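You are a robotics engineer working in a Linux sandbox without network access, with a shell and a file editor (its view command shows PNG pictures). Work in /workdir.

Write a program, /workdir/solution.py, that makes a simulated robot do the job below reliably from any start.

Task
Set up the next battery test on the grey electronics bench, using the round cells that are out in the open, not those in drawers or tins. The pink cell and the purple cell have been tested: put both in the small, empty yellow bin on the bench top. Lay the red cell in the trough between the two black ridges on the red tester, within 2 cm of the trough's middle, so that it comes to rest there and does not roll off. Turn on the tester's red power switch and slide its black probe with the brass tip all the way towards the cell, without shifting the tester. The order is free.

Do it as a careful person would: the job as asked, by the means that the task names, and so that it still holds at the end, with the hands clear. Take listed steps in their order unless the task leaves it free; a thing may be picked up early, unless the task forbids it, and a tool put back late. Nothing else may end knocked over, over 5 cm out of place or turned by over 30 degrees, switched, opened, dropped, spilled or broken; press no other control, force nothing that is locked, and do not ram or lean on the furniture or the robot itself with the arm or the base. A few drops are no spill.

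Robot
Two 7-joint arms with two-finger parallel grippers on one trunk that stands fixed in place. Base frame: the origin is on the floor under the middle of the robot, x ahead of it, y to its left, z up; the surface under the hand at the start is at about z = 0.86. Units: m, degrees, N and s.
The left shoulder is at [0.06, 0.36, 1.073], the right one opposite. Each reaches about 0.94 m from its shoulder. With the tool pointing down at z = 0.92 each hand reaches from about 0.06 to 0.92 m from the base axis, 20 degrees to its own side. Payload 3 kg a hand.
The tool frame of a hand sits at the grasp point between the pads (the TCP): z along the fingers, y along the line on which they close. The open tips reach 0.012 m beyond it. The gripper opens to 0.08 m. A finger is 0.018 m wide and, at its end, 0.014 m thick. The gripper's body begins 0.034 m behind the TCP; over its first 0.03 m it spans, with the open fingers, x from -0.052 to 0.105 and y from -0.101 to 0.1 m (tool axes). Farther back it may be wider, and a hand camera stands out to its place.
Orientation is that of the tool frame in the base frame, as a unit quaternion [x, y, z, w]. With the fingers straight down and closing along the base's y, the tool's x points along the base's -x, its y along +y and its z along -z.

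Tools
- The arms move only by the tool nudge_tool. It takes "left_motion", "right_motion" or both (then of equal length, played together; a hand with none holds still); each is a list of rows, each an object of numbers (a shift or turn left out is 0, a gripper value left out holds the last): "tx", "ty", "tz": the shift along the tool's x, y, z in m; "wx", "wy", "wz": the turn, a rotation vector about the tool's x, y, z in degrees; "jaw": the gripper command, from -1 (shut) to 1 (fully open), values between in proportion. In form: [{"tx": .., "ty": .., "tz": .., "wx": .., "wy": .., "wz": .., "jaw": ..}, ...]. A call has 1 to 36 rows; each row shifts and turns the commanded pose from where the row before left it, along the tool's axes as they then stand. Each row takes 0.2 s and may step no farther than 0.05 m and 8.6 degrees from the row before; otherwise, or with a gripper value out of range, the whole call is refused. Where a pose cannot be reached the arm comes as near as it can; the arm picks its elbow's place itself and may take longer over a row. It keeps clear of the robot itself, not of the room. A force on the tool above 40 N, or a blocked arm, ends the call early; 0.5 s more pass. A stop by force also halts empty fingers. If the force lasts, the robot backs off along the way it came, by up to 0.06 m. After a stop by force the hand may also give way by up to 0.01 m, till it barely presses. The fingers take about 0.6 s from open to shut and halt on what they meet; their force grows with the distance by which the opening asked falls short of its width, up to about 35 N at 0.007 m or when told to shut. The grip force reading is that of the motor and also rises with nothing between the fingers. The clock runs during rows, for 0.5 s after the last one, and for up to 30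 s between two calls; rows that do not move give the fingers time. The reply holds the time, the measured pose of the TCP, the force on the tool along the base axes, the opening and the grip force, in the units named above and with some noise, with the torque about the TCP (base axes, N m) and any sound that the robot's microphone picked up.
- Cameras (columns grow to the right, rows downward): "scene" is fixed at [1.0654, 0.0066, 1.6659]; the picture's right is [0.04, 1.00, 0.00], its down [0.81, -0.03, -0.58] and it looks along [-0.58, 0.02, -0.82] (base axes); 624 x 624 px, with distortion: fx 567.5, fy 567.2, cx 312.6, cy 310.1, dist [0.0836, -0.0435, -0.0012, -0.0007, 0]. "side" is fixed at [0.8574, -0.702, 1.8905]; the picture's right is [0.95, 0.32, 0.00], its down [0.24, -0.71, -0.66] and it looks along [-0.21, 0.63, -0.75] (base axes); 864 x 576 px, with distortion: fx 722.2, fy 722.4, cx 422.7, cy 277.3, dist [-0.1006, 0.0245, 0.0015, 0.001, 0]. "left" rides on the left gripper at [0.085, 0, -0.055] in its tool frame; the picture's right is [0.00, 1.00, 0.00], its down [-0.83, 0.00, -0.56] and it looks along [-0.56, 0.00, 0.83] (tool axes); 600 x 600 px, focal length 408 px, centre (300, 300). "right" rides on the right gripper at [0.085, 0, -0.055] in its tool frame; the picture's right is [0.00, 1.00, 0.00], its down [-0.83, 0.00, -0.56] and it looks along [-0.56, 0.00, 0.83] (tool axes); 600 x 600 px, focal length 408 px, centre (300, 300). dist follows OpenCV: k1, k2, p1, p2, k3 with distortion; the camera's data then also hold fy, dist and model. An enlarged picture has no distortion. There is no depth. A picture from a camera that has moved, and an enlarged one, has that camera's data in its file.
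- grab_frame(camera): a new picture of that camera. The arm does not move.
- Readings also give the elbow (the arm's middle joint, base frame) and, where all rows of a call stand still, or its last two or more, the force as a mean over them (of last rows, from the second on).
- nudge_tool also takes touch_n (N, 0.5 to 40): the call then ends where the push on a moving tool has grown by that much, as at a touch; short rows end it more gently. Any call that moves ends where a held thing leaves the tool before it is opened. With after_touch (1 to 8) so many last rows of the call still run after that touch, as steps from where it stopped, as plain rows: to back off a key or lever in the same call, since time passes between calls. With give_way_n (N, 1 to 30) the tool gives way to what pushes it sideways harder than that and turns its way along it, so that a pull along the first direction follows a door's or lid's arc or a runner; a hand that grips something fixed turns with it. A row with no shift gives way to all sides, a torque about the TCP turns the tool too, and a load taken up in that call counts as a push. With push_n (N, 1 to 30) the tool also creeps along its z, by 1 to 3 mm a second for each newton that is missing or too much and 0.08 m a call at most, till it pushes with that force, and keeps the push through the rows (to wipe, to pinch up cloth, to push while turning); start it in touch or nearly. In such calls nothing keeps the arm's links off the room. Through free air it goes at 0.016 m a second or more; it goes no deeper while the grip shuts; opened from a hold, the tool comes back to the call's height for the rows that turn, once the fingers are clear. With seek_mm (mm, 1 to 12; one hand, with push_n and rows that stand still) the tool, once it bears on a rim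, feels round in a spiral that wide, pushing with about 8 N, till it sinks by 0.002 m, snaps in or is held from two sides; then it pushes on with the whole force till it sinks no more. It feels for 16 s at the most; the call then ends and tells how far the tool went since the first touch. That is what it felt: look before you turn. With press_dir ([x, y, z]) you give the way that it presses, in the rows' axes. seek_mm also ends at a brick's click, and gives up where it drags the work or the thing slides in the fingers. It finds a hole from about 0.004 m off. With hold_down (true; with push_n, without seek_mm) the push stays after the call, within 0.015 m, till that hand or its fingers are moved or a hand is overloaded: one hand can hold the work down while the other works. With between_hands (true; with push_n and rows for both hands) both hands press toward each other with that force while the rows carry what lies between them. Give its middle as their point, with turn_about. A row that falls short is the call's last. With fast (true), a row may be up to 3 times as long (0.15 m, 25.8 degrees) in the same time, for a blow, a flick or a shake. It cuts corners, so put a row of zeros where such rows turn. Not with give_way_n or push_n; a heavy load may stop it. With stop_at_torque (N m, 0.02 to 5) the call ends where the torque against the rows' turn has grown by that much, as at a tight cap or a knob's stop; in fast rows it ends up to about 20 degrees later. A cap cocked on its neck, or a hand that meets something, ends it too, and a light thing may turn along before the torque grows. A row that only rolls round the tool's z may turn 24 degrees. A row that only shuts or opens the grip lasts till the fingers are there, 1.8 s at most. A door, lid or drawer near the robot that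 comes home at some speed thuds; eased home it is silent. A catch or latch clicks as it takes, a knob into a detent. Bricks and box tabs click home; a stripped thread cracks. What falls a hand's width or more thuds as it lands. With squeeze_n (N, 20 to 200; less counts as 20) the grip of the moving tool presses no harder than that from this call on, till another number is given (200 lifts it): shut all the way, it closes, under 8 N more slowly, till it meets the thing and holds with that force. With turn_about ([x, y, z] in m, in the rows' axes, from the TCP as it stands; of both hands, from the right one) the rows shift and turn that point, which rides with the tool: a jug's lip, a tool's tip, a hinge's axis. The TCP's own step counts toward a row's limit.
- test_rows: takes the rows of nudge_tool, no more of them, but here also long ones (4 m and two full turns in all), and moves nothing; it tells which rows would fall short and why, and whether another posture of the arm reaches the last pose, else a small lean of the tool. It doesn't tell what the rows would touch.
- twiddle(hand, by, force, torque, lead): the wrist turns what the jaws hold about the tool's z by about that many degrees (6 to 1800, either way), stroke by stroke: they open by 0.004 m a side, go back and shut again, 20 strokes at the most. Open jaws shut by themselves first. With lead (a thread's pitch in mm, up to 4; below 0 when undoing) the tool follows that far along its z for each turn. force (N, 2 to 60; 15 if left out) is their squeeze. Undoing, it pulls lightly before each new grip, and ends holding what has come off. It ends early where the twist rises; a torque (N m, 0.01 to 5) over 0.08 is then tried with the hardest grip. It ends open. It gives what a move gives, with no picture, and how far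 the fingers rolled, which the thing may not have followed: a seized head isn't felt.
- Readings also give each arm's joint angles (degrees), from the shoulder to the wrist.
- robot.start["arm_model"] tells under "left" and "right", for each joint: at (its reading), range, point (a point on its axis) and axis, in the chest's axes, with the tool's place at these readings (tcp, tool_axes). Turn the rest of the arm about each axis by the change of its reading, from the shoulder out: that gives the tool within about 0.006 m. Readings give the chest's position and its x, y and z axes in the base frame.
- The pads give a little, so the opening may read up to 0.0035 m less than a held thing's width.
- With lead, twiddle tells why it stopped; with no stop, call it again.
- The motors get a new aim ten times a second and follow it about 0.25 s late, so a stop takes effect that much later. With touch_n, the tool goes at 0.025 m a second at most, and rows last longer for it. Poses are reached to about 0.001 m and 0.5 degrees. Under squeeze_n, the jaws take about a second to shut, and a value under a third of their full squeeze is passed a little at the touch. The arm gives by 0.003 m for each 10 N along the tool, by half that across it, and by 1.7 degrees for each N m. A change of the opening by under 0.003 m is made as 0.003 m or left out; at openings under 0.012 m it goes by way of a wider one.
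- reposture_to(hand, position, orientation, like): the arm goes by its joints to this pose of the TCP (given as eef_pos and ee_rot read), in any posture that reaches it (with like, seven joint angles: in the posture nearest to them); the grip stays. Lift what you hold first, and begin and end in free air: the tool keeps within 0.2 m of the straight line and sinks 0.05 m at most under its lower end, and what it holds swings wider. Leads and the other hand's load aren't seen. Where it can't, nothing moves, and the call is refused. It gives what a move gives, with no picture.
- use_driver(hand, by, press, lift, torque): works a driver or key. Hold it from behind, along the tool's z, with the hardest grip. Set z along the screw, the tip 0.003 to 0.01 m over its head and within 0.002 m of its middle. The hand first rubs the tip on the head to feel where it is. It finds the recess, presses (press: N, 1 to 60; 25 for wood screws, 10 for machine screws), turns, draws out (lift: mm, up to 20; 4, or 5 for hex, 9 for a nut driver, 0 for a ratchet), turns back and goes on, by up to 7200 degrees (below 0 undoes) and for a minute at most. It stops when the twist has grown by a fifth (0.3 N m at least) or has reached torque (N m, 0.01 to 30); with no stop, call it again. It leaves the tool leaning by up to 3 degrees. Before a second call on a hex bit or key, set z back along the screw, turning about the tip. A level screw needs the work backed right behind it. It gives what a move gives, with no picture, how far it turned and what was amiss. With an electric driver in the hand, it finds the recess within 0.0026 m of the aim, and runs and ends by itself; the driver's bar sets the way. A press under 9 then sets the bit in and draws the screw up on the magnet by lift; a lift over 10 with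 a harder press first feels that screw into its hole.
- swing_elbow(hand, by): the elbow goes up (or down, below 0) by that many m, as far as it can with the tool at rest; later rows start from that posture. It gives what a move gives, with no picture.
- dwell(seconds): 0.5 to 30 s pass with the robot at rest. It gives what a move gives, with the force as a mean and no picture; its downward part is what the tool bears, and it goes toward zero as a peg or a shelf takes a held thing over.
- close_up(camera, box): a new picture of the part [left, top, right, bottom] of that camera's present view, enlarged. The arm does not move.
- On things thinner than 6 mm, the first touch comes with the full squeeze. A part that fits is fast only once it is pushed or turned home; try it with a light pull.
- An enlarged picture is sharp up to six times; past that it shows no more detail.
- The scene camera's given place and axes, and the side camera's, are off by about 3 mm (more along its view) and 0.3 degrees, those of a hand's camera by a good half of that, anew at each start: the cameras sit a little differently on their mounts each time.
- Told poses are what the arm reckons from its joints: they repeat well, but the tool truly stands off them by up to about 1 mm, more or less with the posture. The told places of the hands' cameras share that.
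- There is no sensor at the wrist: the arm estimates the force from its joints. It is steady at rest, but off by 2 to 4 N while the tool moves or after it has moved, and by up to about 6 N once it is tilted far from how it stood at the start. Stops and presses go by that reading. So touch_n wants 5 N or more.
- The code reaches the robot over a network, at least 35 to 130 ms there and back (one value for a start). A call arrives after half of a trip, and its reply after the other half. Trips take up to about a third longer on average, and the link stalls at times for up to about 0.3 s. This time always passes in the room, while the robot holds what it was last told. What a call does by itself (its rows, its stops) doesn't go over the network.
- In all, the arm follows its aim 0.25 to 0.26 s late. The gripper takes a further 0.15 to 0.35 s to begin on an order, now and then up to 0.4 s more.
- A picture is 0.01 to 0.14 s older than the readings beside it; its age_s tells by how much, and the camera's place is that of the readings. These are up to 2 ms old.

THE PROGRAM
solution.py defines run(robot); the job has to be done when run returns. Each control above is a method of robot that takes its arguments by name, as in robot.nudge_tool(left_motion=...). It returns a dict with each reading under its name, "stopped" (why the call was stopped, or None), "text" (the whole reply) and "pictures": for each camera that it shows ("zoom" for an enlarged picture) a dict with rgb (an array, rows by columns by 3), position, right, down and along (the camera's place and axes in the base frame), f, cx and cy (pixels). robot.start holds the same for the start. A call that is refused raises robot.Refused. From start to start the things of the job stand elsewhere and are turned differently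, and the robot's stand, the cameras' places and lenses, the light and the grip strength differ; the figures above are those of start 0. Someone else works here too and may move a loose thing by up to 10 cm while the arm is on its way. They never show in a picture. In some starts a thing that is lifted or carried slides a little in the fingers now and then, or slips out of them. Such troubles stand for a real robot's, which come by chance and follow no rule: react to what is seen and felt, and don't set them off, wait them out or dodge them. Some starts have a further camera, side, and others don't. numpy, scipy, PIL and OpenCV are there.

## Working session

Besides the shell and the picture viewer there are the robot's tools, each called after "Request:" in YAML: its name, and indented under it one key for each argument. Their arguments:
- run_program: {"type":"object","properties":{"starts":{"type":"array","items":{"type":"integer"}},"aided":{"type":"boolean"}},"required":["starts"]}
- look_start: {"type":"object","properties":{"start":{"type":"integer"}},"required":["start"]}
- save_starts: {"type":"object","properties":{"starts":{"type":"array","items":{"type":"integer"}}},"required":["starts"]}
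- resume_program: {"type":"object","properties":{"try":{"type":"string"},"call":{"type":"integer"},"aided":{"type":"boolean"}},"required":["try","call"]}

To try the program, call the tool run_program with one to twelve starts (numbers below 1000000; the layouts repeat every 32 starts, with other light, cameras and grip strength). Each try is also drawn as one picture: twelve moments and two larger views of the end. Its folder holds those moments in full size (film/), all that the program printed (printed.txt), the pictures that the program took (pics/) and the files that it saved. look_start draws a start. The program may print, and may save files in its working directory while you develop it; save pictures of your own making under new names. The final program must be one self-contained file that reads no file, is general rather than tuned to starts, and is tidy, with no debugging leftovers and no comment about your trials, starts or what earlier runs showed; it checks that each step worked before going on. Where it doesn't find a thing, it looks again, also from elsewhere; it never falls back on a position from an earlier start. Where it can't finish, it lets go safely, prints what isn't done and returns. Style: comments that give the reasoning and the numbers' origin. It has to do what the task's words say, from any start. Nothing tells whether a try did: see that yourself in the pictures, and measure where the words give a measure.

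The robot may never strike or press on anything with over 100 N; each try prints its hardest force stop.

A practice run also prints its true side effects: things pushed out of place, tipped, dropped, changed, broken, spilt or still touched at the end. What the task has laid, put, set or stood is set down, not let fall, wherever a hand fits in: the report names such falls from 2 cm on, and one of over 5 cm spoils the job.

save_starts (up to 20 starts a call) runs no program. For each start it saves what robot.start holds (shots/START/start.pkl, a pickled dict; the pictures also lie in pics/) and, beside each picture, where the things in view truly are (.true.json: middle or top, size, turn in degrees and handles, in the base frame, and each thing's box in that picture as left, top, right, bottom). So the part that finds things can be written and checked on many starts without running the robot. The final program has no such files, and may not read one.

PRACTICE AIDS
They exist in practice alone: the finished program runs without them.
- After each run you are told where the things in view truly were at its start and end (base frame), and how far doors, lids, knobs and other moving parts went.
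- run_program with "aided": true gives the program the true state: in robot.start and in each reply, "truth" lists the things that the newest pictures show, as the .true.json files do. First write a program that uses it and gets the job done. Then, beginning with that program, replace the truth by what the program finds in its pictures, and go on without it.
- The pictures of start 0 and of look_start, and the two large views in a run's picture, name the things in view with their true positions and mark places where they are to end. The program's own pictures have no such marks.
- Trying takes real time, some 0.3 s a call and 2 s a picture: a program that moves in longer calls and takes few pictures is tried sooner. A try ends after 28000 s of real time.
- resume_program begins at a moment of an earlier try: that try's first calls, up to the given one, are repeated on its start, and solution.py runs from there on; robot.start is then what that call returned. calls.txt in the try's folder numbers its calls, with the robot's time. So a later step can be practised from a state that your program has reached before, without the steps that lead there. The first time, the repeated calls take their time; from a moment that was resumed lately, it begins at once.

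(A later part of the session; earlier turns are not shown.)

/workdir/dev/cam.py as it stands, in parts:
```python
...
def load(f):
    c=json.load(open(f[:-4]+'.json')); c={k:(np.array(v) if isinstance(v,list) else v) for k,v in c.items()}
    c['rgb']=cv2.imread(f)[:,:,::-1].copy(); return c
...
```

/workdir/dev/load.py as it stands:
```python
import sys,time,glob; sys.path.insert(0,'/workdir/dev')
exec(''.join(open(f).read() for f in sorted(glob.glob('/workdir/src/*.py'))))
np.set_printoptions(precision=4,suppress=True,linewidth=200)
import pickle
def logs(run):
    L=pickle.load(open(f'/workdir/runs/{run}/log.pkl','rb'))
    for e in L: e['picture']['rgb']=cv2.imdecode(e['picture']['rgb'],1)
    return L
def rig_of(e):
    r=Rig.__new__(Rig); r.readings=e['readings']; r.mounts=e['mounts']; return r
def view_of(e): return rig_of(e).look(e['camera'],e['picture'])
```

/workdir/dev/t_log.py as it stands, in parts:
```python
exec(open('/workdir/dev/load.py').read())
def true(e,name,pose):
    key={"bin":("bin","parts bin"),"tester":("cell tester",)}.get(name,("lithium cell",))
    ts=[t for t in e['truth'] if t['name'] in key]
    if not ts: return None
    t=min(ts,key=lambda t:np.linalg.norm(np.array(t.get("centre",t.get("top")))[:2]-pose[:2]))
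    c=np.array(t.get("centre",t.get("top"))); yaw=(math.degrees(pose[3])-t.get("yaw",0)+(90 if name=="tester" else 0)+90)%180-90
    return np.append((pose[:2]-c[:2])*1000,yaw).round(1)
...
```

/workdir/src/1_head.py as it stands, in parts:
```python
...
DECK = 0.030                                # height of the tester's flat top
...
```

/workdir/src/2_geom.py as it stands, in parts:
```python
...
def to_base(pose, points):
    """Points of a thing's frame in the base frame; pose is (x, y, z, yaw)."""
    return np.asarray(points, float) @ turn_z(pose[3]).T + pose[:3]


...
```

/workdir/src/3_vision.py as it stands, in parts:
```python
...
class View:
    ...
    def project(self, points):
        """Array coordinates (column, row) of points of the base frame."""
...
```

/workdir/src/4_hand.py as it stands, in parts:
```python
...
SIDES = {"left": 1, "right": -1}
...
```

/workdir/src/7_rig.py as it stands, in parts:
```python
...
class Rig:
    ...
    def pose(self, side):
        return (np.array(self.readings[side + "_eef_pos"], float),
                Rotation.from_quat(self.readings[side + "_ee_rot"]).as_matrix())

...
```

```bash
cd /workdir && ls runs | tail -12; cat runs/007_start1/printed.txt | grep -v '^$' | cut -c1-230
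```

```text
002_start0
003_start0
004_start0
004_start2
005_start0
005_start18
006_start0
007_start0
007_start1
007_start12
007_start17
     bin [ 0.5873 -0.1475  0.86  ] 181 q0.88 s1.00 err [-2.7  2.5] 0.9d
     tester [ 0.8587 -0.0763  0.86  ] 0 q0.73 s1.00 
     pink [0.7231 0.0491 0.869 ] 30 q0.93 s1.00 err [-0.9  3.1  0. ] 1.7d
     purple [0.6084 0.1029 0.869 ] -0 q0.96 s1.00 err [-1.6  2.9  0. ] -0.4d
     red [ 0.6192 -0.0173  0.869 ] 89 q0.93 s1.00 err [-0.8  0.7  0. ] -0.5d
  #1 t5 r 9r  at [ 0.45 -0.42  1.12] e [-0.4  0.5  0.6] 0.0d F[0.0, -0.2, 0.7] op 0.08 j7 -6.0 
  #2 t10 l 22r  at [ 0.654  -0.0621  1.1668] e [-0.1 -0.2 -0.6] 0.3d F[-0.6, -0.5, 0.8] op 0.08 j7 -94.6 
  #3 picture left look/look_down/survey real 14s
     tester [ 0.8599 -0.0796  0.86  ] -0 q0.76 s1.00 err [-0.1  0.4] -0.2d
     pink [0.7237 0.0466 0.869 ] 28 q0.97 s1.00 err [-0.3  0.6  0. ] -0.0d
     purple [0.6115 0.1009 0.869 ] 0 q0.95 s1.00 err [1.5 0.9 0. ] 0.0d
     red [ 0.6202 -0.0163  0.869 ] 90 q0.95 s1.00 err [0.2 1.7 0. ] 0.2d
  #4 picture scene look/glance/lookouts real 17s
     bin [ 0.5874 -0.147   0.86  ] 181 q0.87 s1.00 err [-2.6  3. ] 0.8d
  #5 picture side look/glance/lookouts real 19s
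  #6 t13 l 8r  at [ 0.5184 -0.1868  1.1668] e [5.3 5.2 0.1] 0.3d F[-1.2, -0.3, 1.6] op 0.08 j7 -82.8 
  #7 t14 l 3r  at [ 0.5184 -0.1868  1.1668] e [4.8 4.8 0.1] 0.2d F[-1.7, -0.5, 1.4] op 0.08 j7 -82.9 
  #8 t15 l 3r  at [ 0.5184 -0.1868  1.1668] e [ 4.9  4.8 -0. ] 0.2d F[-1.7, -0.5, 1.3] op 0.08 j7 -82.9 
  #9 picture left look/look_down/survey real 24s
     bin [ 0.5898 -0.1494  0.86  ] 180 q0.98 s1.00 err [-0.2  0.6] -0.2d
  #10 t20 l 13r  at [0.7166 0.0428 0.953 ] e [ 0.9 -1.  -0.3] 0.5d F[0.0, -0.1, 1.2] op 0.036 j7 -117.4 
  #11 picture left look/pick/move_cell real 31s
     pink [0.723  0.0457 0.869 ] 28 q0.83 s1.00 err [-1.  -0.3  0. ] -0.3d
     purple [0.6133 0.1003 0.869 ] -0 q0.79 s1.00 err [3.3 0.3 0. ] -0.4d
     red [ 0.6197 -0.0154  0.869 ] 90 q0.94 s0.88 err [-0.3  2.6  0. ] -0.2d
  #12 t21 l 3r  at [0.7159 0.042  0.953 ] e [ 0.6 -1.6 -0.2] 0.4d F[0.5, 0.2, 1.2] op 0.036 j7 -117.2 
  LOWER left [0.7159 0.042  0.874 ] z [ 0. -0. -1.] x [0.89 0.46 0.  ] op 0.036 grip [ 8. -0.  5.] lean 0 w 0.018 posture [   0.641 -126.471]
  #13 t25 l 17r {'touch_n': 8} at [0.7159 0.042  0.874 ] e [ 0.5 -1.5  0.8] 0.4d F[0.7, -0.9, 1.5] op 0.036 j7 -116.0 
  #14 t26 l 1r  at [0.7159 0.042  0.874 ] e [ 0.7 -1.5  1. ] 0.3d F[0.8, -1.0, 1.6] op 0.0175 j7 -116.3 
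  #15 t28 l 5r  at [0.7159 0.042  0.953 ] e [ 0.2 -1.4  0.6] 0.1d F[-0.5, -0.9, -1.0] op 0.0175 j7 -117.4 
  #16 picture left look_past_cell/move_cell real 44s
     inhand q 0.64654887 [-0.0006  0.0018  0.0026]
     in hand [7.4 0.  6.8] lean -0.2 true [ 9.  -0.2  5.6]
  #17 t31 l 9r  at [ 0.5825 -0.1214  0.9531] e [ 0.2 -1.1  0.4] 0.2d F[1.1, 0.2, -0.3] op 0.0175 j7 -125.5 
  #18 picture left look_past_cell/place real 50s
     inhand q 0.5681232 [-0.0002 -0.0003  0.001 ]
     in hand [7.1 0.  6.5] lean -0.2 true [9.3 0.4 6.5]
     bin [ 0.5891 -0.1503  0.86  ] 179 q0.72 s0.55 err [-0.9 -0.3] -0.6d
  #19 t33 l 3r  at [ 0.5823 -0.1222  0.9531] e [ 0.7 -1.2  0.4] 0.3d F[0.0, 0.0, 0.6] op 0.0175 j7 -125.9 
  LOWER left [ 0.5823 -0.1222  0.8876] z [-0.  0. -1.] x [ 1.   -0.01 -0.  ] op 0.027 grip [7.1274 0.     6.5276] lean -0 w 0.018 posture [   0.624 -137.922]
  #20 t36 l 15r {'touch_n': 8} at [ 0.5823 -0.1222  0.8876] e [ 0.5 -1.   0.1] 0.3d F[0.4, 1.3, 0.8] op 0.0175 j7 -124.4 
  #21 t38 l 1r  at [ 0.5823 -0.1222  0.8876] e [ 0.5 -1.   0.1] 0.3d F[0.5, 1.2, 1.4] op 0.0274 j7 -124.4 
  #22 t38 l 2r  at [ 0.5824 -0.1222  0.8996] e [ 0.2 -1.   0.1] 0.3d F[-0.3, 0.0, 1.3] op 0.0274 j7 -124.7 
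  #23 t41 l 10r  at [ 0.6461 -0.0429  1.1668] e [ 0.  -0.4  0.7] 0.3d F[-1.4, -2.4, 2.8] op 0.0795 j7 -106.8 
  #24 picture left look/look_down/survey real 69s
     bin [ 0.588  -0.1531  0.86  ] 180 q0.78 s0.78 err [-2.  -3.1] -0.3d
     tester [ 0.8599 -0.0793  0.86  ] -0 q0.76 s1.00 
     pink [ 0.5894 -0.1224  0.873 ] -1 q0.91 s1.00 err [-0.6  0.6  0. ] 0.2d
     purple [0.6107 0.1012 0.869 ] -0 q0.96 s1.00 err [0.7 1.2 0. ] -0.1d
     red [ 0.6202 -0.0157  0.869 ] 90 q0.93 s1.00 err [0.2 2.3 0. ] -0.2d
  #25 t45 l 10r  at [0.6107 0.1012 0.953 ] e [ 0.6 -0.3 -0.4] 0.3d F[0.9, 0.2, 1.9] op 0.0362 j7 -147.0 
  #26 picture left look/pick/move_cell real 75s
     purple [0.6123 0.1002 0.869 ] -0 q0.92 s1.00 err [2.3 0.2 0. ] -0.2d
     red [ 0.6194 -0.0146  0.869 ] 89 q0.85 s0.50 err [-0.6  3.4  0. ] -0.9d
  #27 t47 l 3r  at [0.6123 0.1002 0.953 ] e [ 1.1 -0.6 -0.1] 0.4d F[0.6, 0.7, 1.4] op 0.0362 j7 -147.4 
  LOWER left [0.6123 0.1002 0.876 ] z [-0. -0. -1.] x [ 1. -0. -0.] op 0.036 grip [ 0. -0.  7.] lean 0 w 0.018 posture [   0.522 -155.052]
  #28 t51 l 17r {'touch_n': 8} at [0.6123 0.1002 0.876 ] e [ 0.9 -1.   0.1] 0.4d F[-0.3, -0.6, 1.8] op 0.0362 j7 -144.1 
  #29 t52 l 1r  at [0.6123 0.1002 0.876 ] e [ 0.8 -1.   0.2] 0.4d F[-0.3, -0.6, 1.7] op 0.0175 j7 -144.1 
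  #30 t54 l 5r  at [0.6123 0.1002 0.953 ] e [ 0.4 -0.7  0.1] 0.4d F[0.7, 0.8, 0.9] op 0.0175 j7 -147.2 
  #31 picture left look_past_cell/move_cell real 90s
     inhand q 0.43791682 [-0.0062  0.0034 -0.0721]
     in hand [ 0. -0.  7.] lean 0.0 true [-3.7  0.5  7.1]
  #32 t57 l 11r  at [ 0.5878 -0.1811  0.953 ] e [-0.5 -1.2  0.1] 0.4d F[0.0, 0.7, 0.6] op 0.0175 j7 -125.0 
  #33 picture left look_past_cell/place real 97s
     inhand q 0.5814881 [-0.0034  0.0017 -0.0438]
     in hand [-3.4  0.   8.7] lean 2.5 true [-3.3 -0.3  7.1]
     bin [ 0.5892 -0.1491  0.86  ] 179 q0.76 s0.51 err [-0.8  0.9] -0.7d
     pink [ 0.5888 -0.123   0.873 ] -0 q0.72 s0.99 err [-1.2 -0.   0. ] 0.8d
  #34 t59 l 3r  at [ 0.5919 -0.1771  0.9545] e [-0.7 -0.7  0.8] 0.2d F[0.0, 1.2, 0.2] op 0.0175 j7 -124.7 
  LOWER left [ 0.5919 -0.1771  0.8884] z [ 0.04 -0.   -1.  ] x [ 1.   -0.01  0.04] op 0.027 grip [-3.4315  0.      8.7062] lean 3 w 0.018 posture [   0.662 -134.908]
  #35 t62 l 15r {'touch_n': 8} at [ 0.5919 -0.1771  0.8884] e [-0.1 -1.2  0.8] 0.3d F[0.6, -0.6, 1.7] op 0.0175 j7 -123.6 
  #36 t63 l 1r  at [ 0.5919 -0.1771  0.8884] e [-0.1 -1.1  0.9] 0.3d F[0.6, -0.6, 2.2] op 0.0274 j7 -123.6 
  #37 t64 l 2r  at [ 0.5914 -0.1771  0.9004] e [ 0.2 -1.2  0.3] 0.3d F[1.6, -1.5, 1.3] op 0.0274 j7 -123.7 
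  #38 t67 l 11r  at [ 0.6461 -0.0429  1.1668] e [ 0.  -1.   0.8] 0.5d F[-0.8, -1.6, -0.3] op 0.0796 j7 -107.8 
  #39 picture left look/look_down/survey real 115s
     bin [ 0.5881 -0.153   0.86  ] 180 q0.78 s0.78 err [-1.9 -3. ] -0.3d
     tester [ 0.8599 -0.0792  0.86  ] -0 q0.76 s1.00 
     pink [ 0.5892 -0.1223  0.873 ] -1 q0.91 s1.00 err [-0.8  0.7  0. ] 0.2d
     purple [ 0.5886 -0.1732  0.873 ] -2 q0.78 s1.00 err [0.6 0.8 0. ] 0.2d
     red [ 0.6201 -0.0157  0.869 ] 90 q0.94 s1.00 err [0.1 2.3 0. ] 0.0d
  #40 t73 l 24r  at [0.45 0.42 1.12] e [ 1.  -0.2 -0.1] 0.4d F[0.8, 0.1, 1.5] op 0.0796 j7 -8.4 
  #41 t78 r 16r  at [ 0.6201 -0.0157  0.953 ] e [-0.3  0.6  0.3] 0.3d F[0.3, 0.3, -0.3] op 0.0358 j7 -54.5 
  #42 picture right look/pick/move_cell real 129s
     red [ 0.62   -0.0166  0.869 ] 90 q0.85 s1.00 err [0.  1.4 0. ] 0.1d
  #43 t80 r 3r  at [ 0.62   -0.0166  0.953 ] e [-0.2  0.2  0.8] 0.4d F[0.5, 0.3, -0.5] op 0.0358 j7 -54.5 
  LOWER right [ 0.62   -0.0166  0.874 ] z [-0. -0. -1.] x [ 0. -1.  0.] op 0.036 grip [ 0. -0.  5.] lean 0 w 0.018 posture [  0.569 -58.569]
  #44 t84 r 17r {'touch_n': 8} at [ 0.62   -0.0166  0.874 ] e [-0.7  0.4  1.8] 0.4d F[0.0, -0.5, 0.3] op 0.0358 j7 -53.3 
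  #45 t85 r 1r  at [ 0.62   -0.0166  0.874 ] e [-0.7  0.4  1.9] 0.3d F[-0.3, -0.3, 0.4] op 0.0175 j7 -53.7 
  #46 t87 r 5r  at [ 0.62   -0.0166  0.953 ] e [-0.2  0.4  1.1] 0.3d F[-0.8, 0.1, -1.0] op 0.0175 j7 -54.7 
  #47 picture right look_past_cell/move_cell real 145s
     inhand q 0.47473365 [-0.0134  0.0044  0.1459]
     in hand [ 0. -0.  5.] lean 0.0 true [ 1.8 -0.2  6.1]
  #48 t90 r 10r  at [ 0.8826 -0.0763  0.9618] e [-0.6  0.1  0.3] 0.2d F[0.4, 0.1, -1.8] op 0.0175 j7 -60.3 
  #49 picture right look_past_cell/place real 151s
     inhand q 0.5480986 [0.0007 0.0021 0.0034]
     in hand [0.7 0.  7.1] lean -0.2 true [ 1.8 -0.2  5.9]
     tester [ 0.8602 -0.08    0.86  ] -0 q0.62 s0.61 err [0.2 0. ] -0.4d
  #50 t92 r 3r  at [ 0.8818 -0.0764  0.9618] e [-0.1  0.6  0.9] 0.2d F[0.4, 0.3, -1.6] op 0.0175 j7 -60.3 
  LOWER right [ 0.8818 -0.0764  0.9185] z [ 0.47  0.   -0.88] x [-0.01 -1.   -0.  ] op 0.027 grip [0.7201 0.     7.1147] lean -0 w 0.018 posture [  0.699 -66.188]
  #51 t94 r 10r {'touch_n': 8} at [ 0.8818 -0.0764  0.9185] e [-0.4  0.1  0.5] 0.2d F[0.2, 0.5, -0.1] op 0.0175 j7 -59.2 
  #52 picture right look_past_cell/place real 162s
     inhand q 0.59293085 [ 0.0026 -0.0023  0.0337]
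     in hand [3.3 0.  4.8] lean -2.1 true [ 1.7 -0.3  7. ]
  #53 t96 r 1r  at [ 0.8818 -0.0764  0.9185] e [-0.4  0.1  0.7] 0.2d F[0.3, 0.5, 0.3] op 0.0274 j7 -59.2 
  #54 t96 r 2r  at [ 0.8762 -0.0764  0.9291] e [-0.6 -0.1  0.6] 0.2d F[-0.1, -0.2, 0.5] op 0.0274 j7 -58.7 
  #55 t99 r 12r  at [0.654  0.0175 1.1668] e [-0.2  0.8  0.8] 0.2d F[1.6, 0.0, 0.0] op 0.08 j7 -97.5 
  #56 picture right look/look_down/survey real 171s
     tester [ 0.8597 -0.0801  0.86  ] 0 q0.71 s0.98 err [-0.3 -0.1] 0.0d
  #57 picture scene look/glance/lookouts real 173s
     bin [ 0.587 -0.147  0.86 ] 181 q0.87 s1.00 err [-3.  3.] 0.7d
     pink [ 0.5883 -0.1203  0.873 ] -1 q0.88 s1.00 err [-1.7  2.7  0. ] 0.0d
     purple [ 0.5877 -0.1707  0.873 ] -5 q0.70 s1.00 err [-0.3  3.3  0. ] -2.7d
  #58 picture side look/glance/lookouts real 177s
  #59 t104 r 8r  at [ 0.518  -0.1072  1.1668] e [-0.7  0.6  0.8] 0.3d F[1.4, 0.4, -0.5] op 0.08 j7 -96.4 
  #60 picture right look/look_down/survey real 181s
     bin [ 0.589 -0.15   0.86 ] 180 q0.99 s1.00 err [-1. -0.] 0.1d
     pink [ 0.5882 -0.1236  0.873 ] -1 q0.93 s1.00 err [-1.8 -0.6  0. ] 0.3d
     purple [ 0.5873 -0.1746  0.873 ] -2 q0.80 s1.00 err [-0.7 -0.6  0. ] -0.2d
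  #61 t108 r 12r  at [ 0.8046 -0.0483  1.0068] e [-1.1  0.4  0.9] 0.3d F[0.8, 1.1, 0.7] op 0.08 j7 -102.9 
  #62 picture right look/look_down/run real 187s
     tester [ 0.8594 -0.0798  0.86  ] 0 q0.80 s1.00 err [-0.6  0.2] 0.0d
  #63 t114 r 13r  at [ 0.7954 -0.139   0.9639] e [-0.   0.1  1. ] 0.2d F[-0.5, -0.3, -1.3] op 0.0 j7 -81.2 
  #64 picture right look/work_controls/run real 195s
     tester [ 0.861  -0.0789  0.86  ] -0 q0.54 s0.88 err [1.  1.1] -0.1d
  #65 t119 l 20r  at [ 0.861  -0.0096  0.9645] e [ 0.9 -2.   1.1] 0.2d F[-1.3, -1.0, 2.5] op 0.0 j7 -83.0 
  #66 t120 l 3r  at [ 0.861  -0.0096  0.9645] e [-0.4  0.2 -0. ] 0.3d F[-1.4, -1.6, 3.2] op 0.0 j7 -83.8 
  LOWER left [ 0.861  -0.0096  0.9117] z [ 0.36 -0.47 -0.81] x [ 0.19  0.88 -0.43] op 0.000 None posture [  0.701 -81.281]
  #67 t123 l 12r {'touch_n': 8} at [ 0.861  -0.0096  0.9117] e [ 0.   0.3 -0.3] 0.3d F[-0.1, 1.3, 2.2] op 0.0 j7 -85.6 
  #68 t126 l 8r {'push_n': 28, 'hold_down': True} at [ 0.861  -0.0096  0.9117] e [-0.3  0.6 -3.4] 0.7d F[-11.2, 3.2, 28.4] op 0.0 j7 -86.1 
  #69 picture right look/work_controls/run real 211s
     tester [ 0.8607 -0.0788  0.86  ] -0 q0.54 s0.88 err [0.7 1.2] -0.1d
  #70 t128 r 3r  at [ 0.7966 -0.1378  0.9639] e [-0.6  0.8  0.6] 0.2d F[-0.1, 1.4, -1.0] op 0.0 j7 -81.0 
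  LOWER right [ 0.7966 -0.1378  0.9193] z [ 0.    0.34 -0.94] x [-0.   -0.94 -0.34] op 0.000 None posture [  0.665 -77.932]
  #71 t130 r 10r {'touch_n': 8} at [ 0.7966 -0.1378  0.9193] e [0.1 0.5 0.7] 0.2d F[0.1, -0.5, -0.3] op 0.0 j7 -82.2 
  #72 t133 r 13r  at [ 0.8201 -0.1379  0.9193] e [-1.6  0.9  4.4] 0.2d F[-7.5, -0.4, 5.6] op 0.0 j7 -81.5 
  #73 picture right look/push/work_controls real 230s
  #74 t134 r 2r  at [ 0.8121 -0.1379  0.9193] e [0.4 0.4 1.3] 0.2d F[1.0, 0.1, -1.0] op 0.0 j7 -81.8 
  #75 t136 r 7r  at [ 0.8834 -0.1644  0.9614] e [0.  0.2 0.9] 0.3d F[-0.4, 0.2, -0.1] op 0.0 j7 -89.9 
  LOWER right [ 0.8834 -0.1644  0.9189] z [ 0.38  0.34 -0.86] x [ 0.14 -0.94 -0.31] op 0.000 None posture [  0.675 -88.13 ]
  #76 t139 r 10r {'touch_n': 8} at [ 0.8834 -0.1644  0.9189] e [0.9 0.2 0.2] 0.3d F[0.6, 0.1, 0.2] op 0.0 j7 -91.0 
  #77 t143 r 15r  at [ 0.8834 -0.1374  0.9189] e [ 2.  -5.7 -0.3] 0.6d F[0.1, -11.0, -0.2] op 0.0 j7 -88.4 
  #78 picture right look/push/work_controls real 252s
  #79 t144 r 2r  at [ 0.8834 -0.1454  0.9189] e [0.9 0.2 0.1] 0.3d F[0.6, -0.5, -0.2] op 0.0 j7 -89.1 
  #80 t145 r 4r  at [ 0.8834 -0.1644  0.9614] e [ 0.7  0.8 -0.7] 0.3d F[-0.8, 0.3, -1.2] op 0.0 j7 -90.7 
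  #81 t146 l 2r  at [ 0.861  -0.0096  0.9417] e [ -0.2   0.6 -23.1] 0.3d F[0.4, -0.4, 2.8] op 0.0 j7 -85.4 
  #82 t151 l 21r  at [0.45 0.42 1.12] e [-0.9 -0.2  0.6] 0.2d F[1.1, -0.3, 0.5] op 0.0 j7 -9.1 
  #83 t155 r 12r  at [ 0.8056 -0.047   1.0068] e [ 0.6  0.2 -0.1] 0.2d F[0.8, 0.3, 0.2] op 0.0796 j7 -104.5 
  #84 picture right look/look_down/run real 273s
     tester [ 0.8593 -0.0802  0.86  ] 0 q0.82 s1.00 err [-0.7 -0.2] 0.0d
  #85 t161 r 22r  at [ 0.45 -0.42  1.12] e [-0.2  0.6 -1.3] 0.2d F[1.2, 0.6, 0.5] op 0.0796 j7 -0.9 
 calls 85 real 281
```

```bash
cd /workdir && cat dev/m.py && cat > dev/t_inhand_pics.py <<'EOF'
exec(open('/workdir/dev/load.py').read())
tiles=[]
for run in sys.argv[2:]:
    for e in logs(run):
        if e['held']:
            im=np.ascontiguousarray(e['picture']['rgb'][250:600,150:450])
            r=rig_of(e); p,R=r.pose(e['camera'])
            ts=[np.array(t['centre']) for t in e['truth'] if t['name']=='lithium cell']
            t=(min(ts,key=lambda q:np.linalg.norm(q-p))-p)@R
            cv2.putText(im,f"{run[-3:]} #{e['n']} {e['held'][0]}",(2,14),0,0.5,(255,255,0),1)
            cv2.putText(im,f"{(t*1000).round(0)} l{math.degrees(math.asin(e['held'][1][1][2])):.0f}",(2,30),0,0.5,(255,255,0),1)
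            tiles.append(im)
while len(tiles)%7: tiles.append(np.zeros_like(tiles[0]))
M=np.vstack([np.hstack(tiles[i:i+7]) for i in range(0,len(tiles),7)])
cv2.imwrite(sys.argv[1],M[:,:,::-1]); print(M.shape)
EOF
python3 dev/t_inhand_pics.py /tmp/ih.png 007_start0 007_start1 007_start12 007_start17
```

```text
import sys, cv2, numpy as np
# usage: m.py out cols size files...
out,cols,size=sys.argv[1],int(sys.argv[2]),int(sys.argv[3])
ims=[]
for f in sys.argv[4:]:
    a=cv2.imread(f); s=size/max(a.shape[:2]); a=cv2.resize(a,None,fx=s,fy=s,interpolation=cv2.INTER_AREA if s<1 else cv2.INTER_CUBIC)
    b=np.zeros((size,size,3),np.uint8); b[:a.shape[0],:a.shape[1]]=a[:size,:size]
    p=f.split('/'); cv2.putText(b,(p[1] if len(p)>2 else '')+' '+p[-1][:-4],(5,16),0,0.5,(0,255,0),1); ims.append(b)
while len(ims)%cols: ims.append(np.zeros_like(ims[0]))
cv2.imwrite(out,np.vstack([np.hstack(ims[i:i+cols]) for i in range(0,len(ims),cols)]))
(1400, 2100, 3)
```

View /tmp/ih.png

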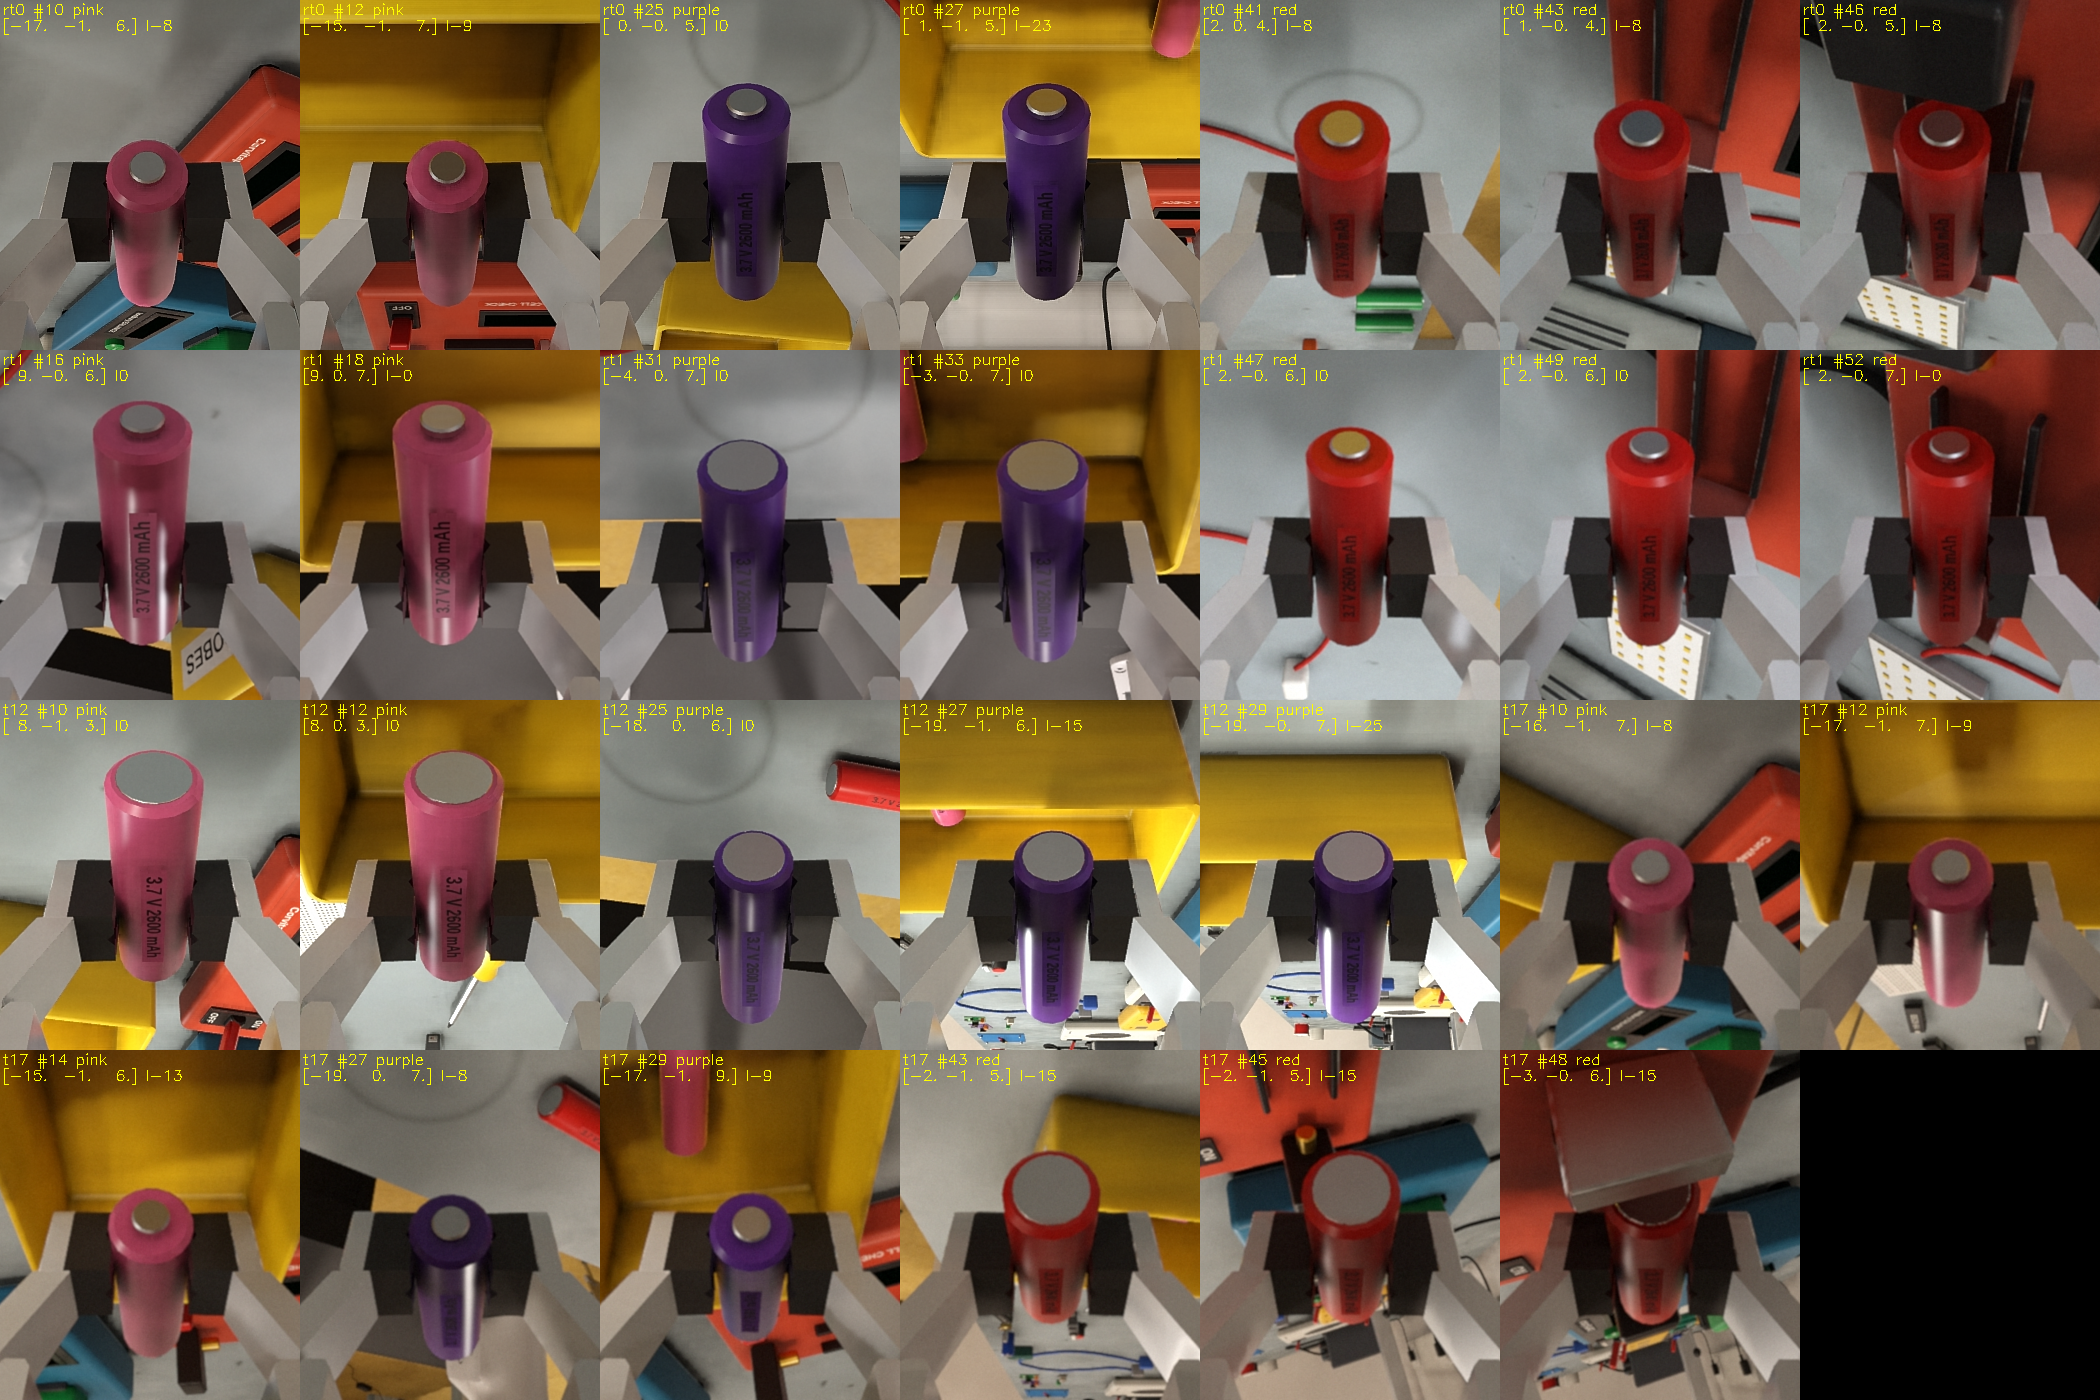

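```bash
cd /workdir && cat > dev/t_tiles.py <<'EOF'
exec(open('/workdir/dev/load.py').read())
# usage: out cols pattern runs...
import re
out,cols,pat=sys.argv[1],int(sys.argv[2]),sys.argv[3]
tiles=[]
for run in sys.argv[4:]:
    for e in logs(run):
        if re.search(pat,e['why']) and e['camera'] in SIDES:
            im=np.ascontiguousarray(e['picture']['rgb'])
            cv2.putText(im,f"{run} #{e['n']} {e['why']}",(2,14),0,0.5,(255,255,0),1)
            tiles.append(im)
while len(tiles)%cols: tiles.append(np.zeros_like(tiles[0]))
M=np.vstack([np.hstack(tiles[i:i+cols]) for i in range(0,len(tiles),cols)])
cv2.imwrite(out,M[:,:,::-1]); print(M.shape)
EOF
python3 dev/t_tiles.py /tmp/a.png 3 'look_down/run' 007_start0 007_start1 007_start17; python3 dev/t_tiles.py /tmp/b.png 4 'work_controls' 007_start0 007_start1 007_start17
```

```text
(1200, 1800, 3)
(1800, 2400, 3)
```

View /tmp/a.png

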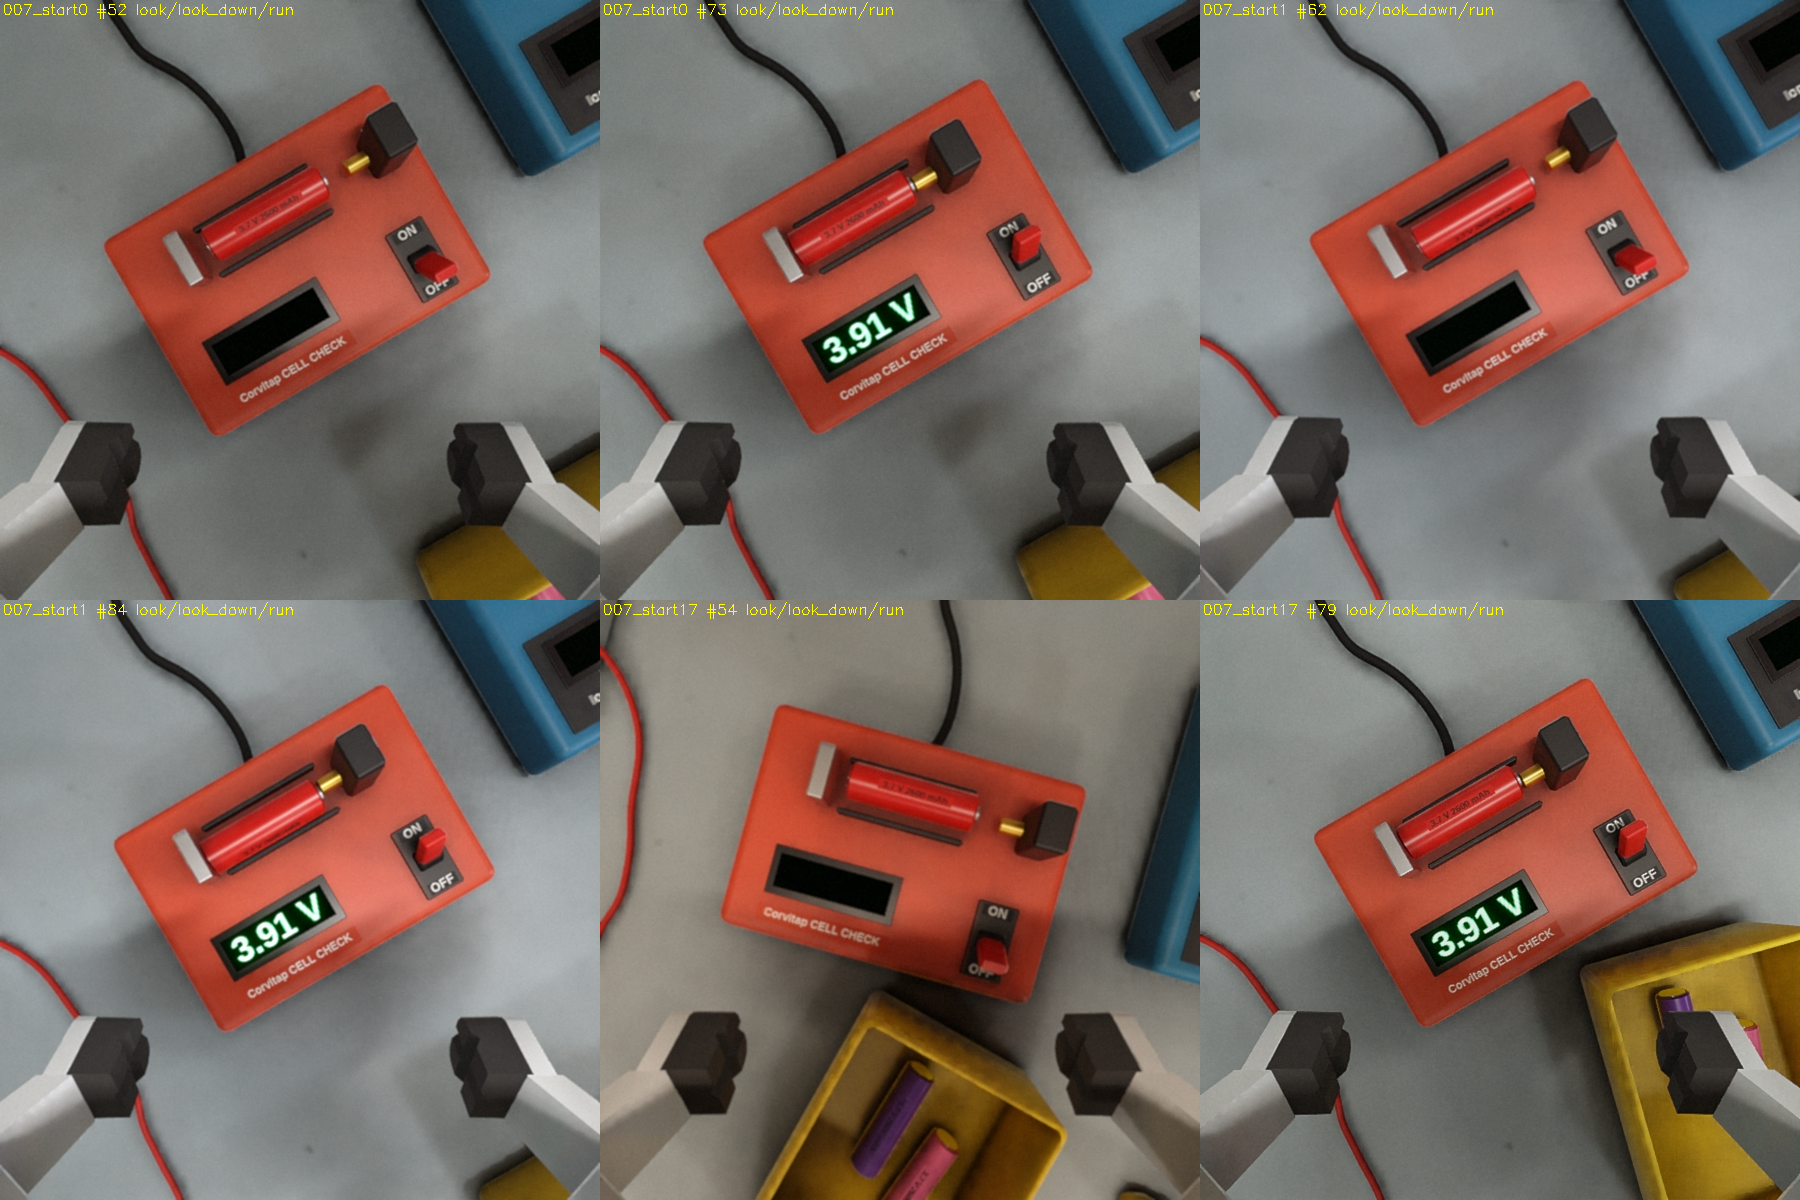

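View /tmp/b.png

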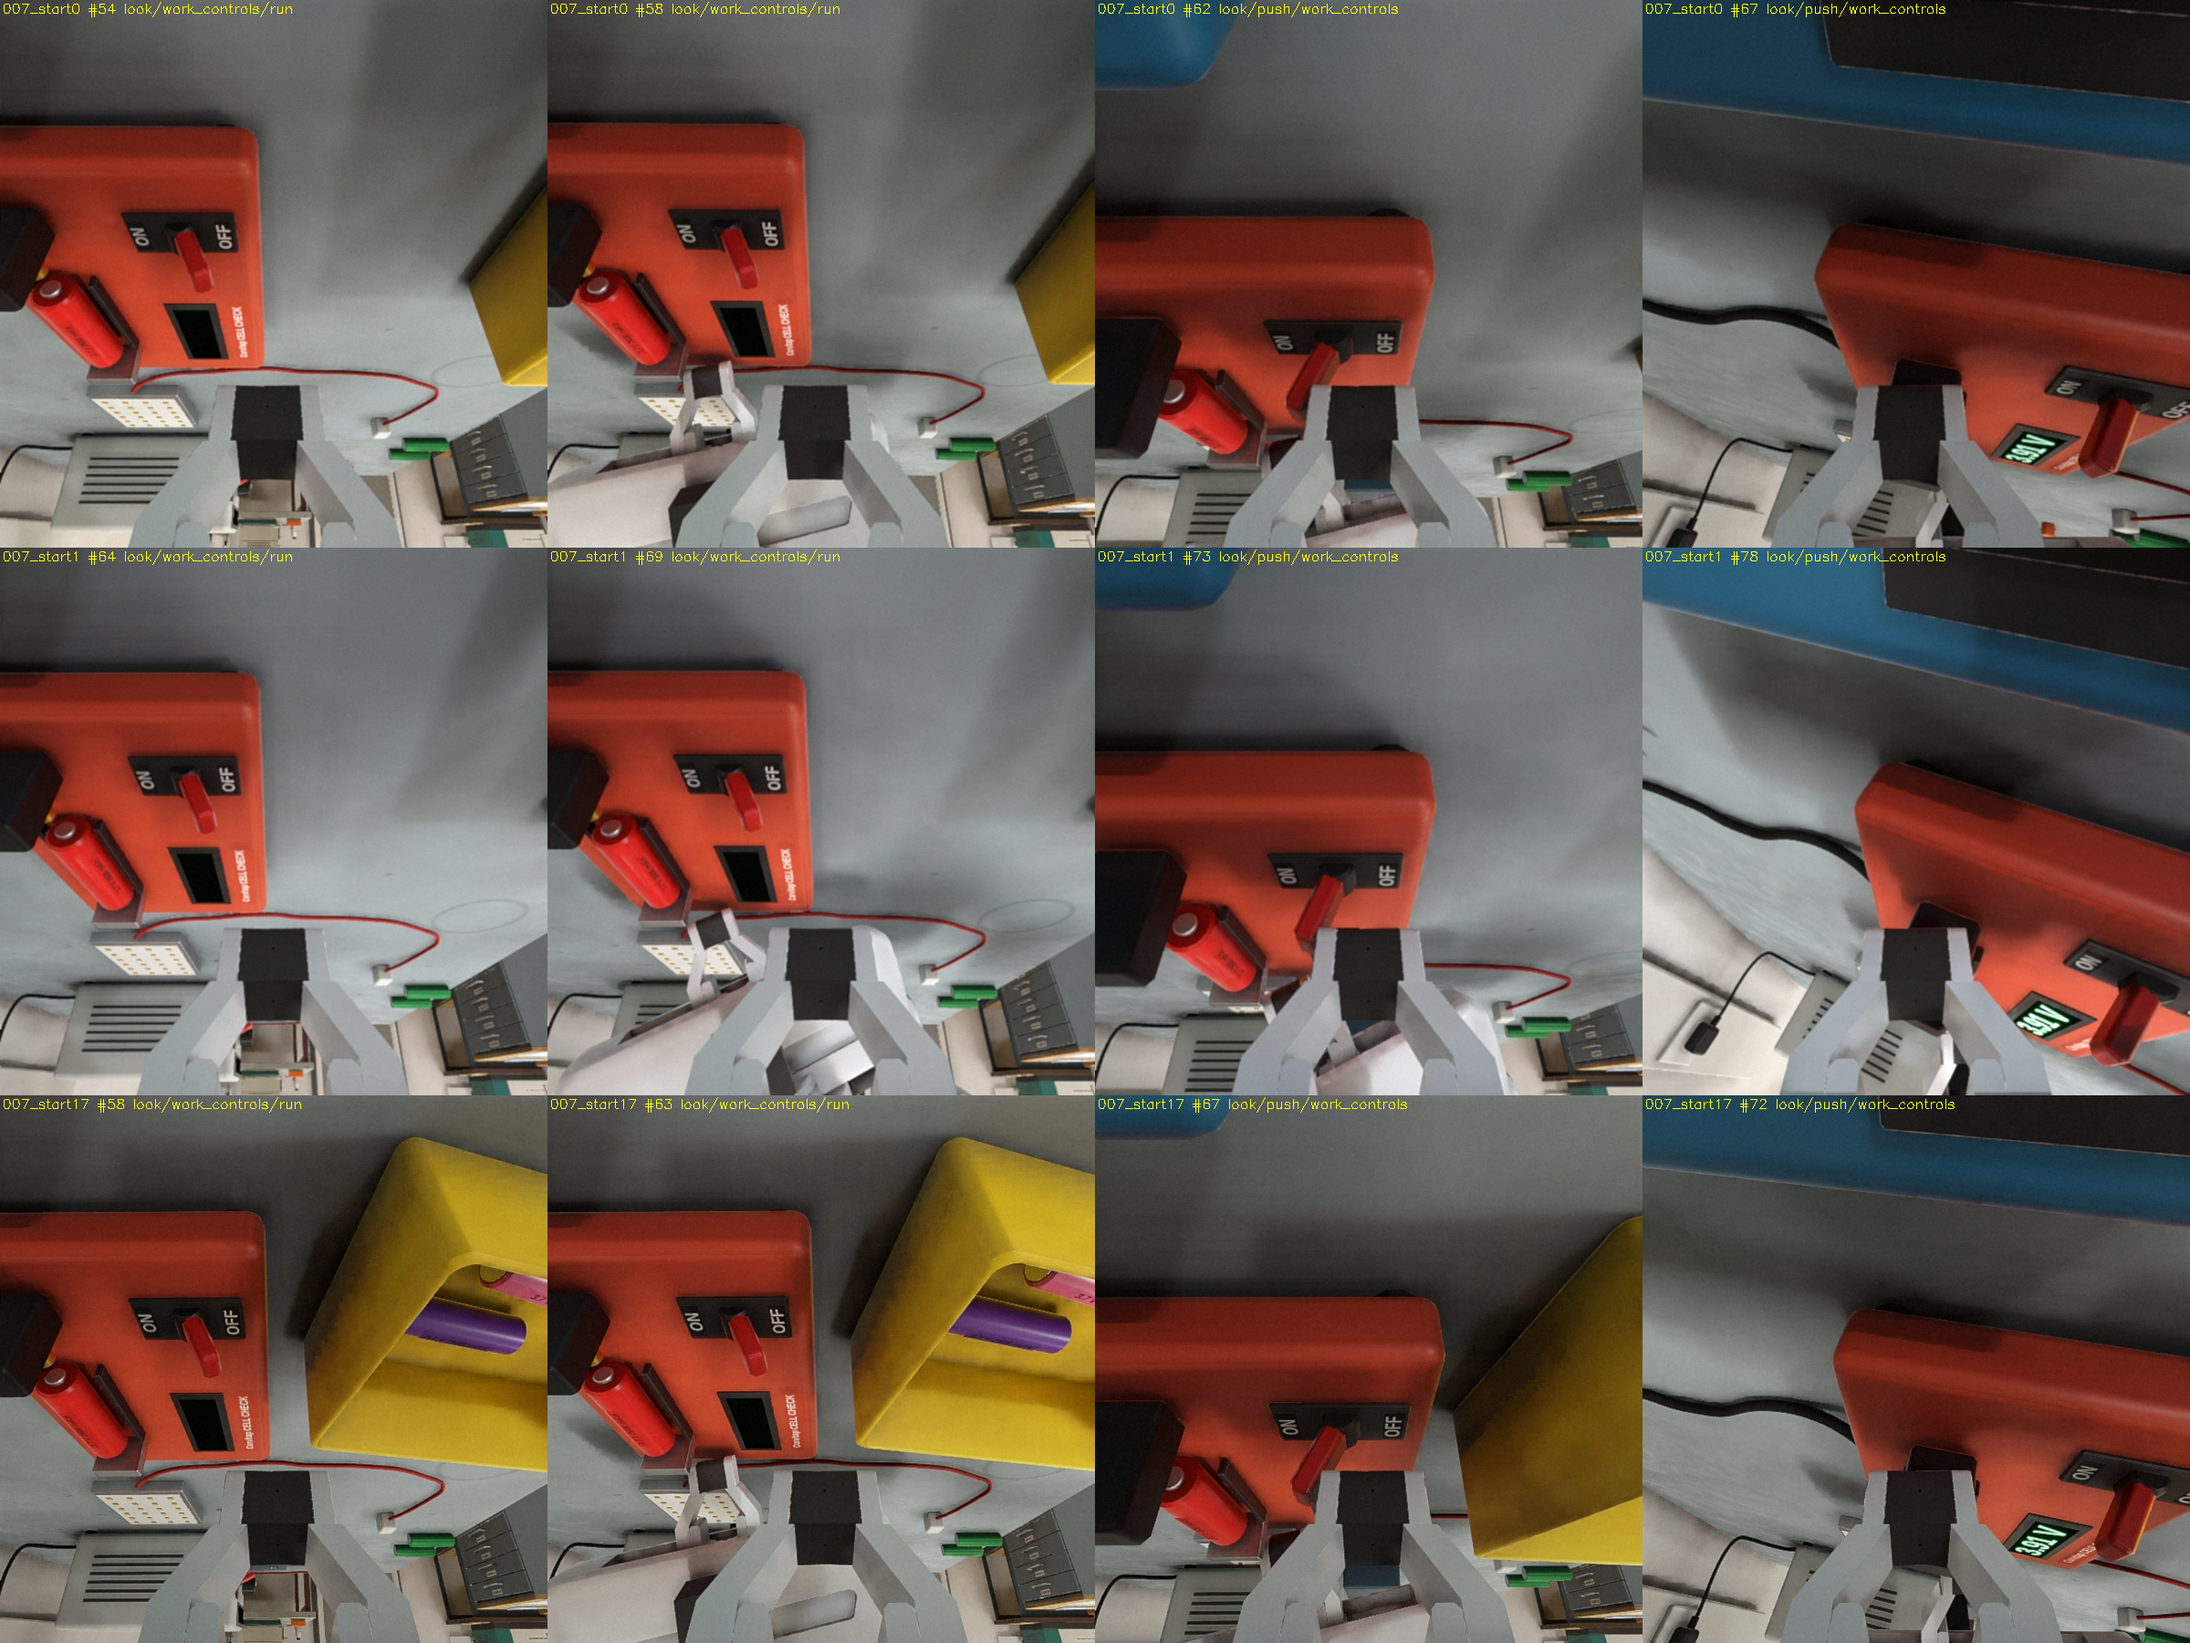

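```bash
cd /workdir && cat > /tmp/h.py <<'EOF'
exec(open('/workdir/dev/load.py').read())
tiles=[]
for run in ['007_start0','007_start1','007_start17']:
    L=[e for e in logs(run) if e['camera'] in SIDES and 'look_down' in e['why']]
    for e in L[-3:]:
        v=view_of(e); T=e['things'].get('tester')
        if T is None:
            T=L[-1]['things']['tester']
        c=v.project(to_base(T,(0.01,0,DECK))); s=int(0.11*408/np.linalg.norm(v.origin-T[:3]))
        def crop(a): return cv2.resize(cv2.getRectSubPix(a,(2*s,2*s),tuple(map(float,c))),(300,300))
        h=np.clip((v.hue+6)/22*255,0,255).astype(np.uint8); h=cv2.applyColorMap(h,cv2.COLORMAP_JET); h[v.saturation<0.4]=128
        sa=cv2.applyColorMap(np.clip((v.saturation-0.5)*2*255,0,255).astype(np.uint8),cv2.COLORMAP_JET)
        tiles.append(np.hstack([crop(h),crop(sa)]))
M=np.vstack([np.hstack(tiles[i:i+3]) for i in range(0,9,3)]); cv2.imwrite('/tmp/a.png',M)
EOF
python3 /tmp/h.py
```

```text
(no output)
```

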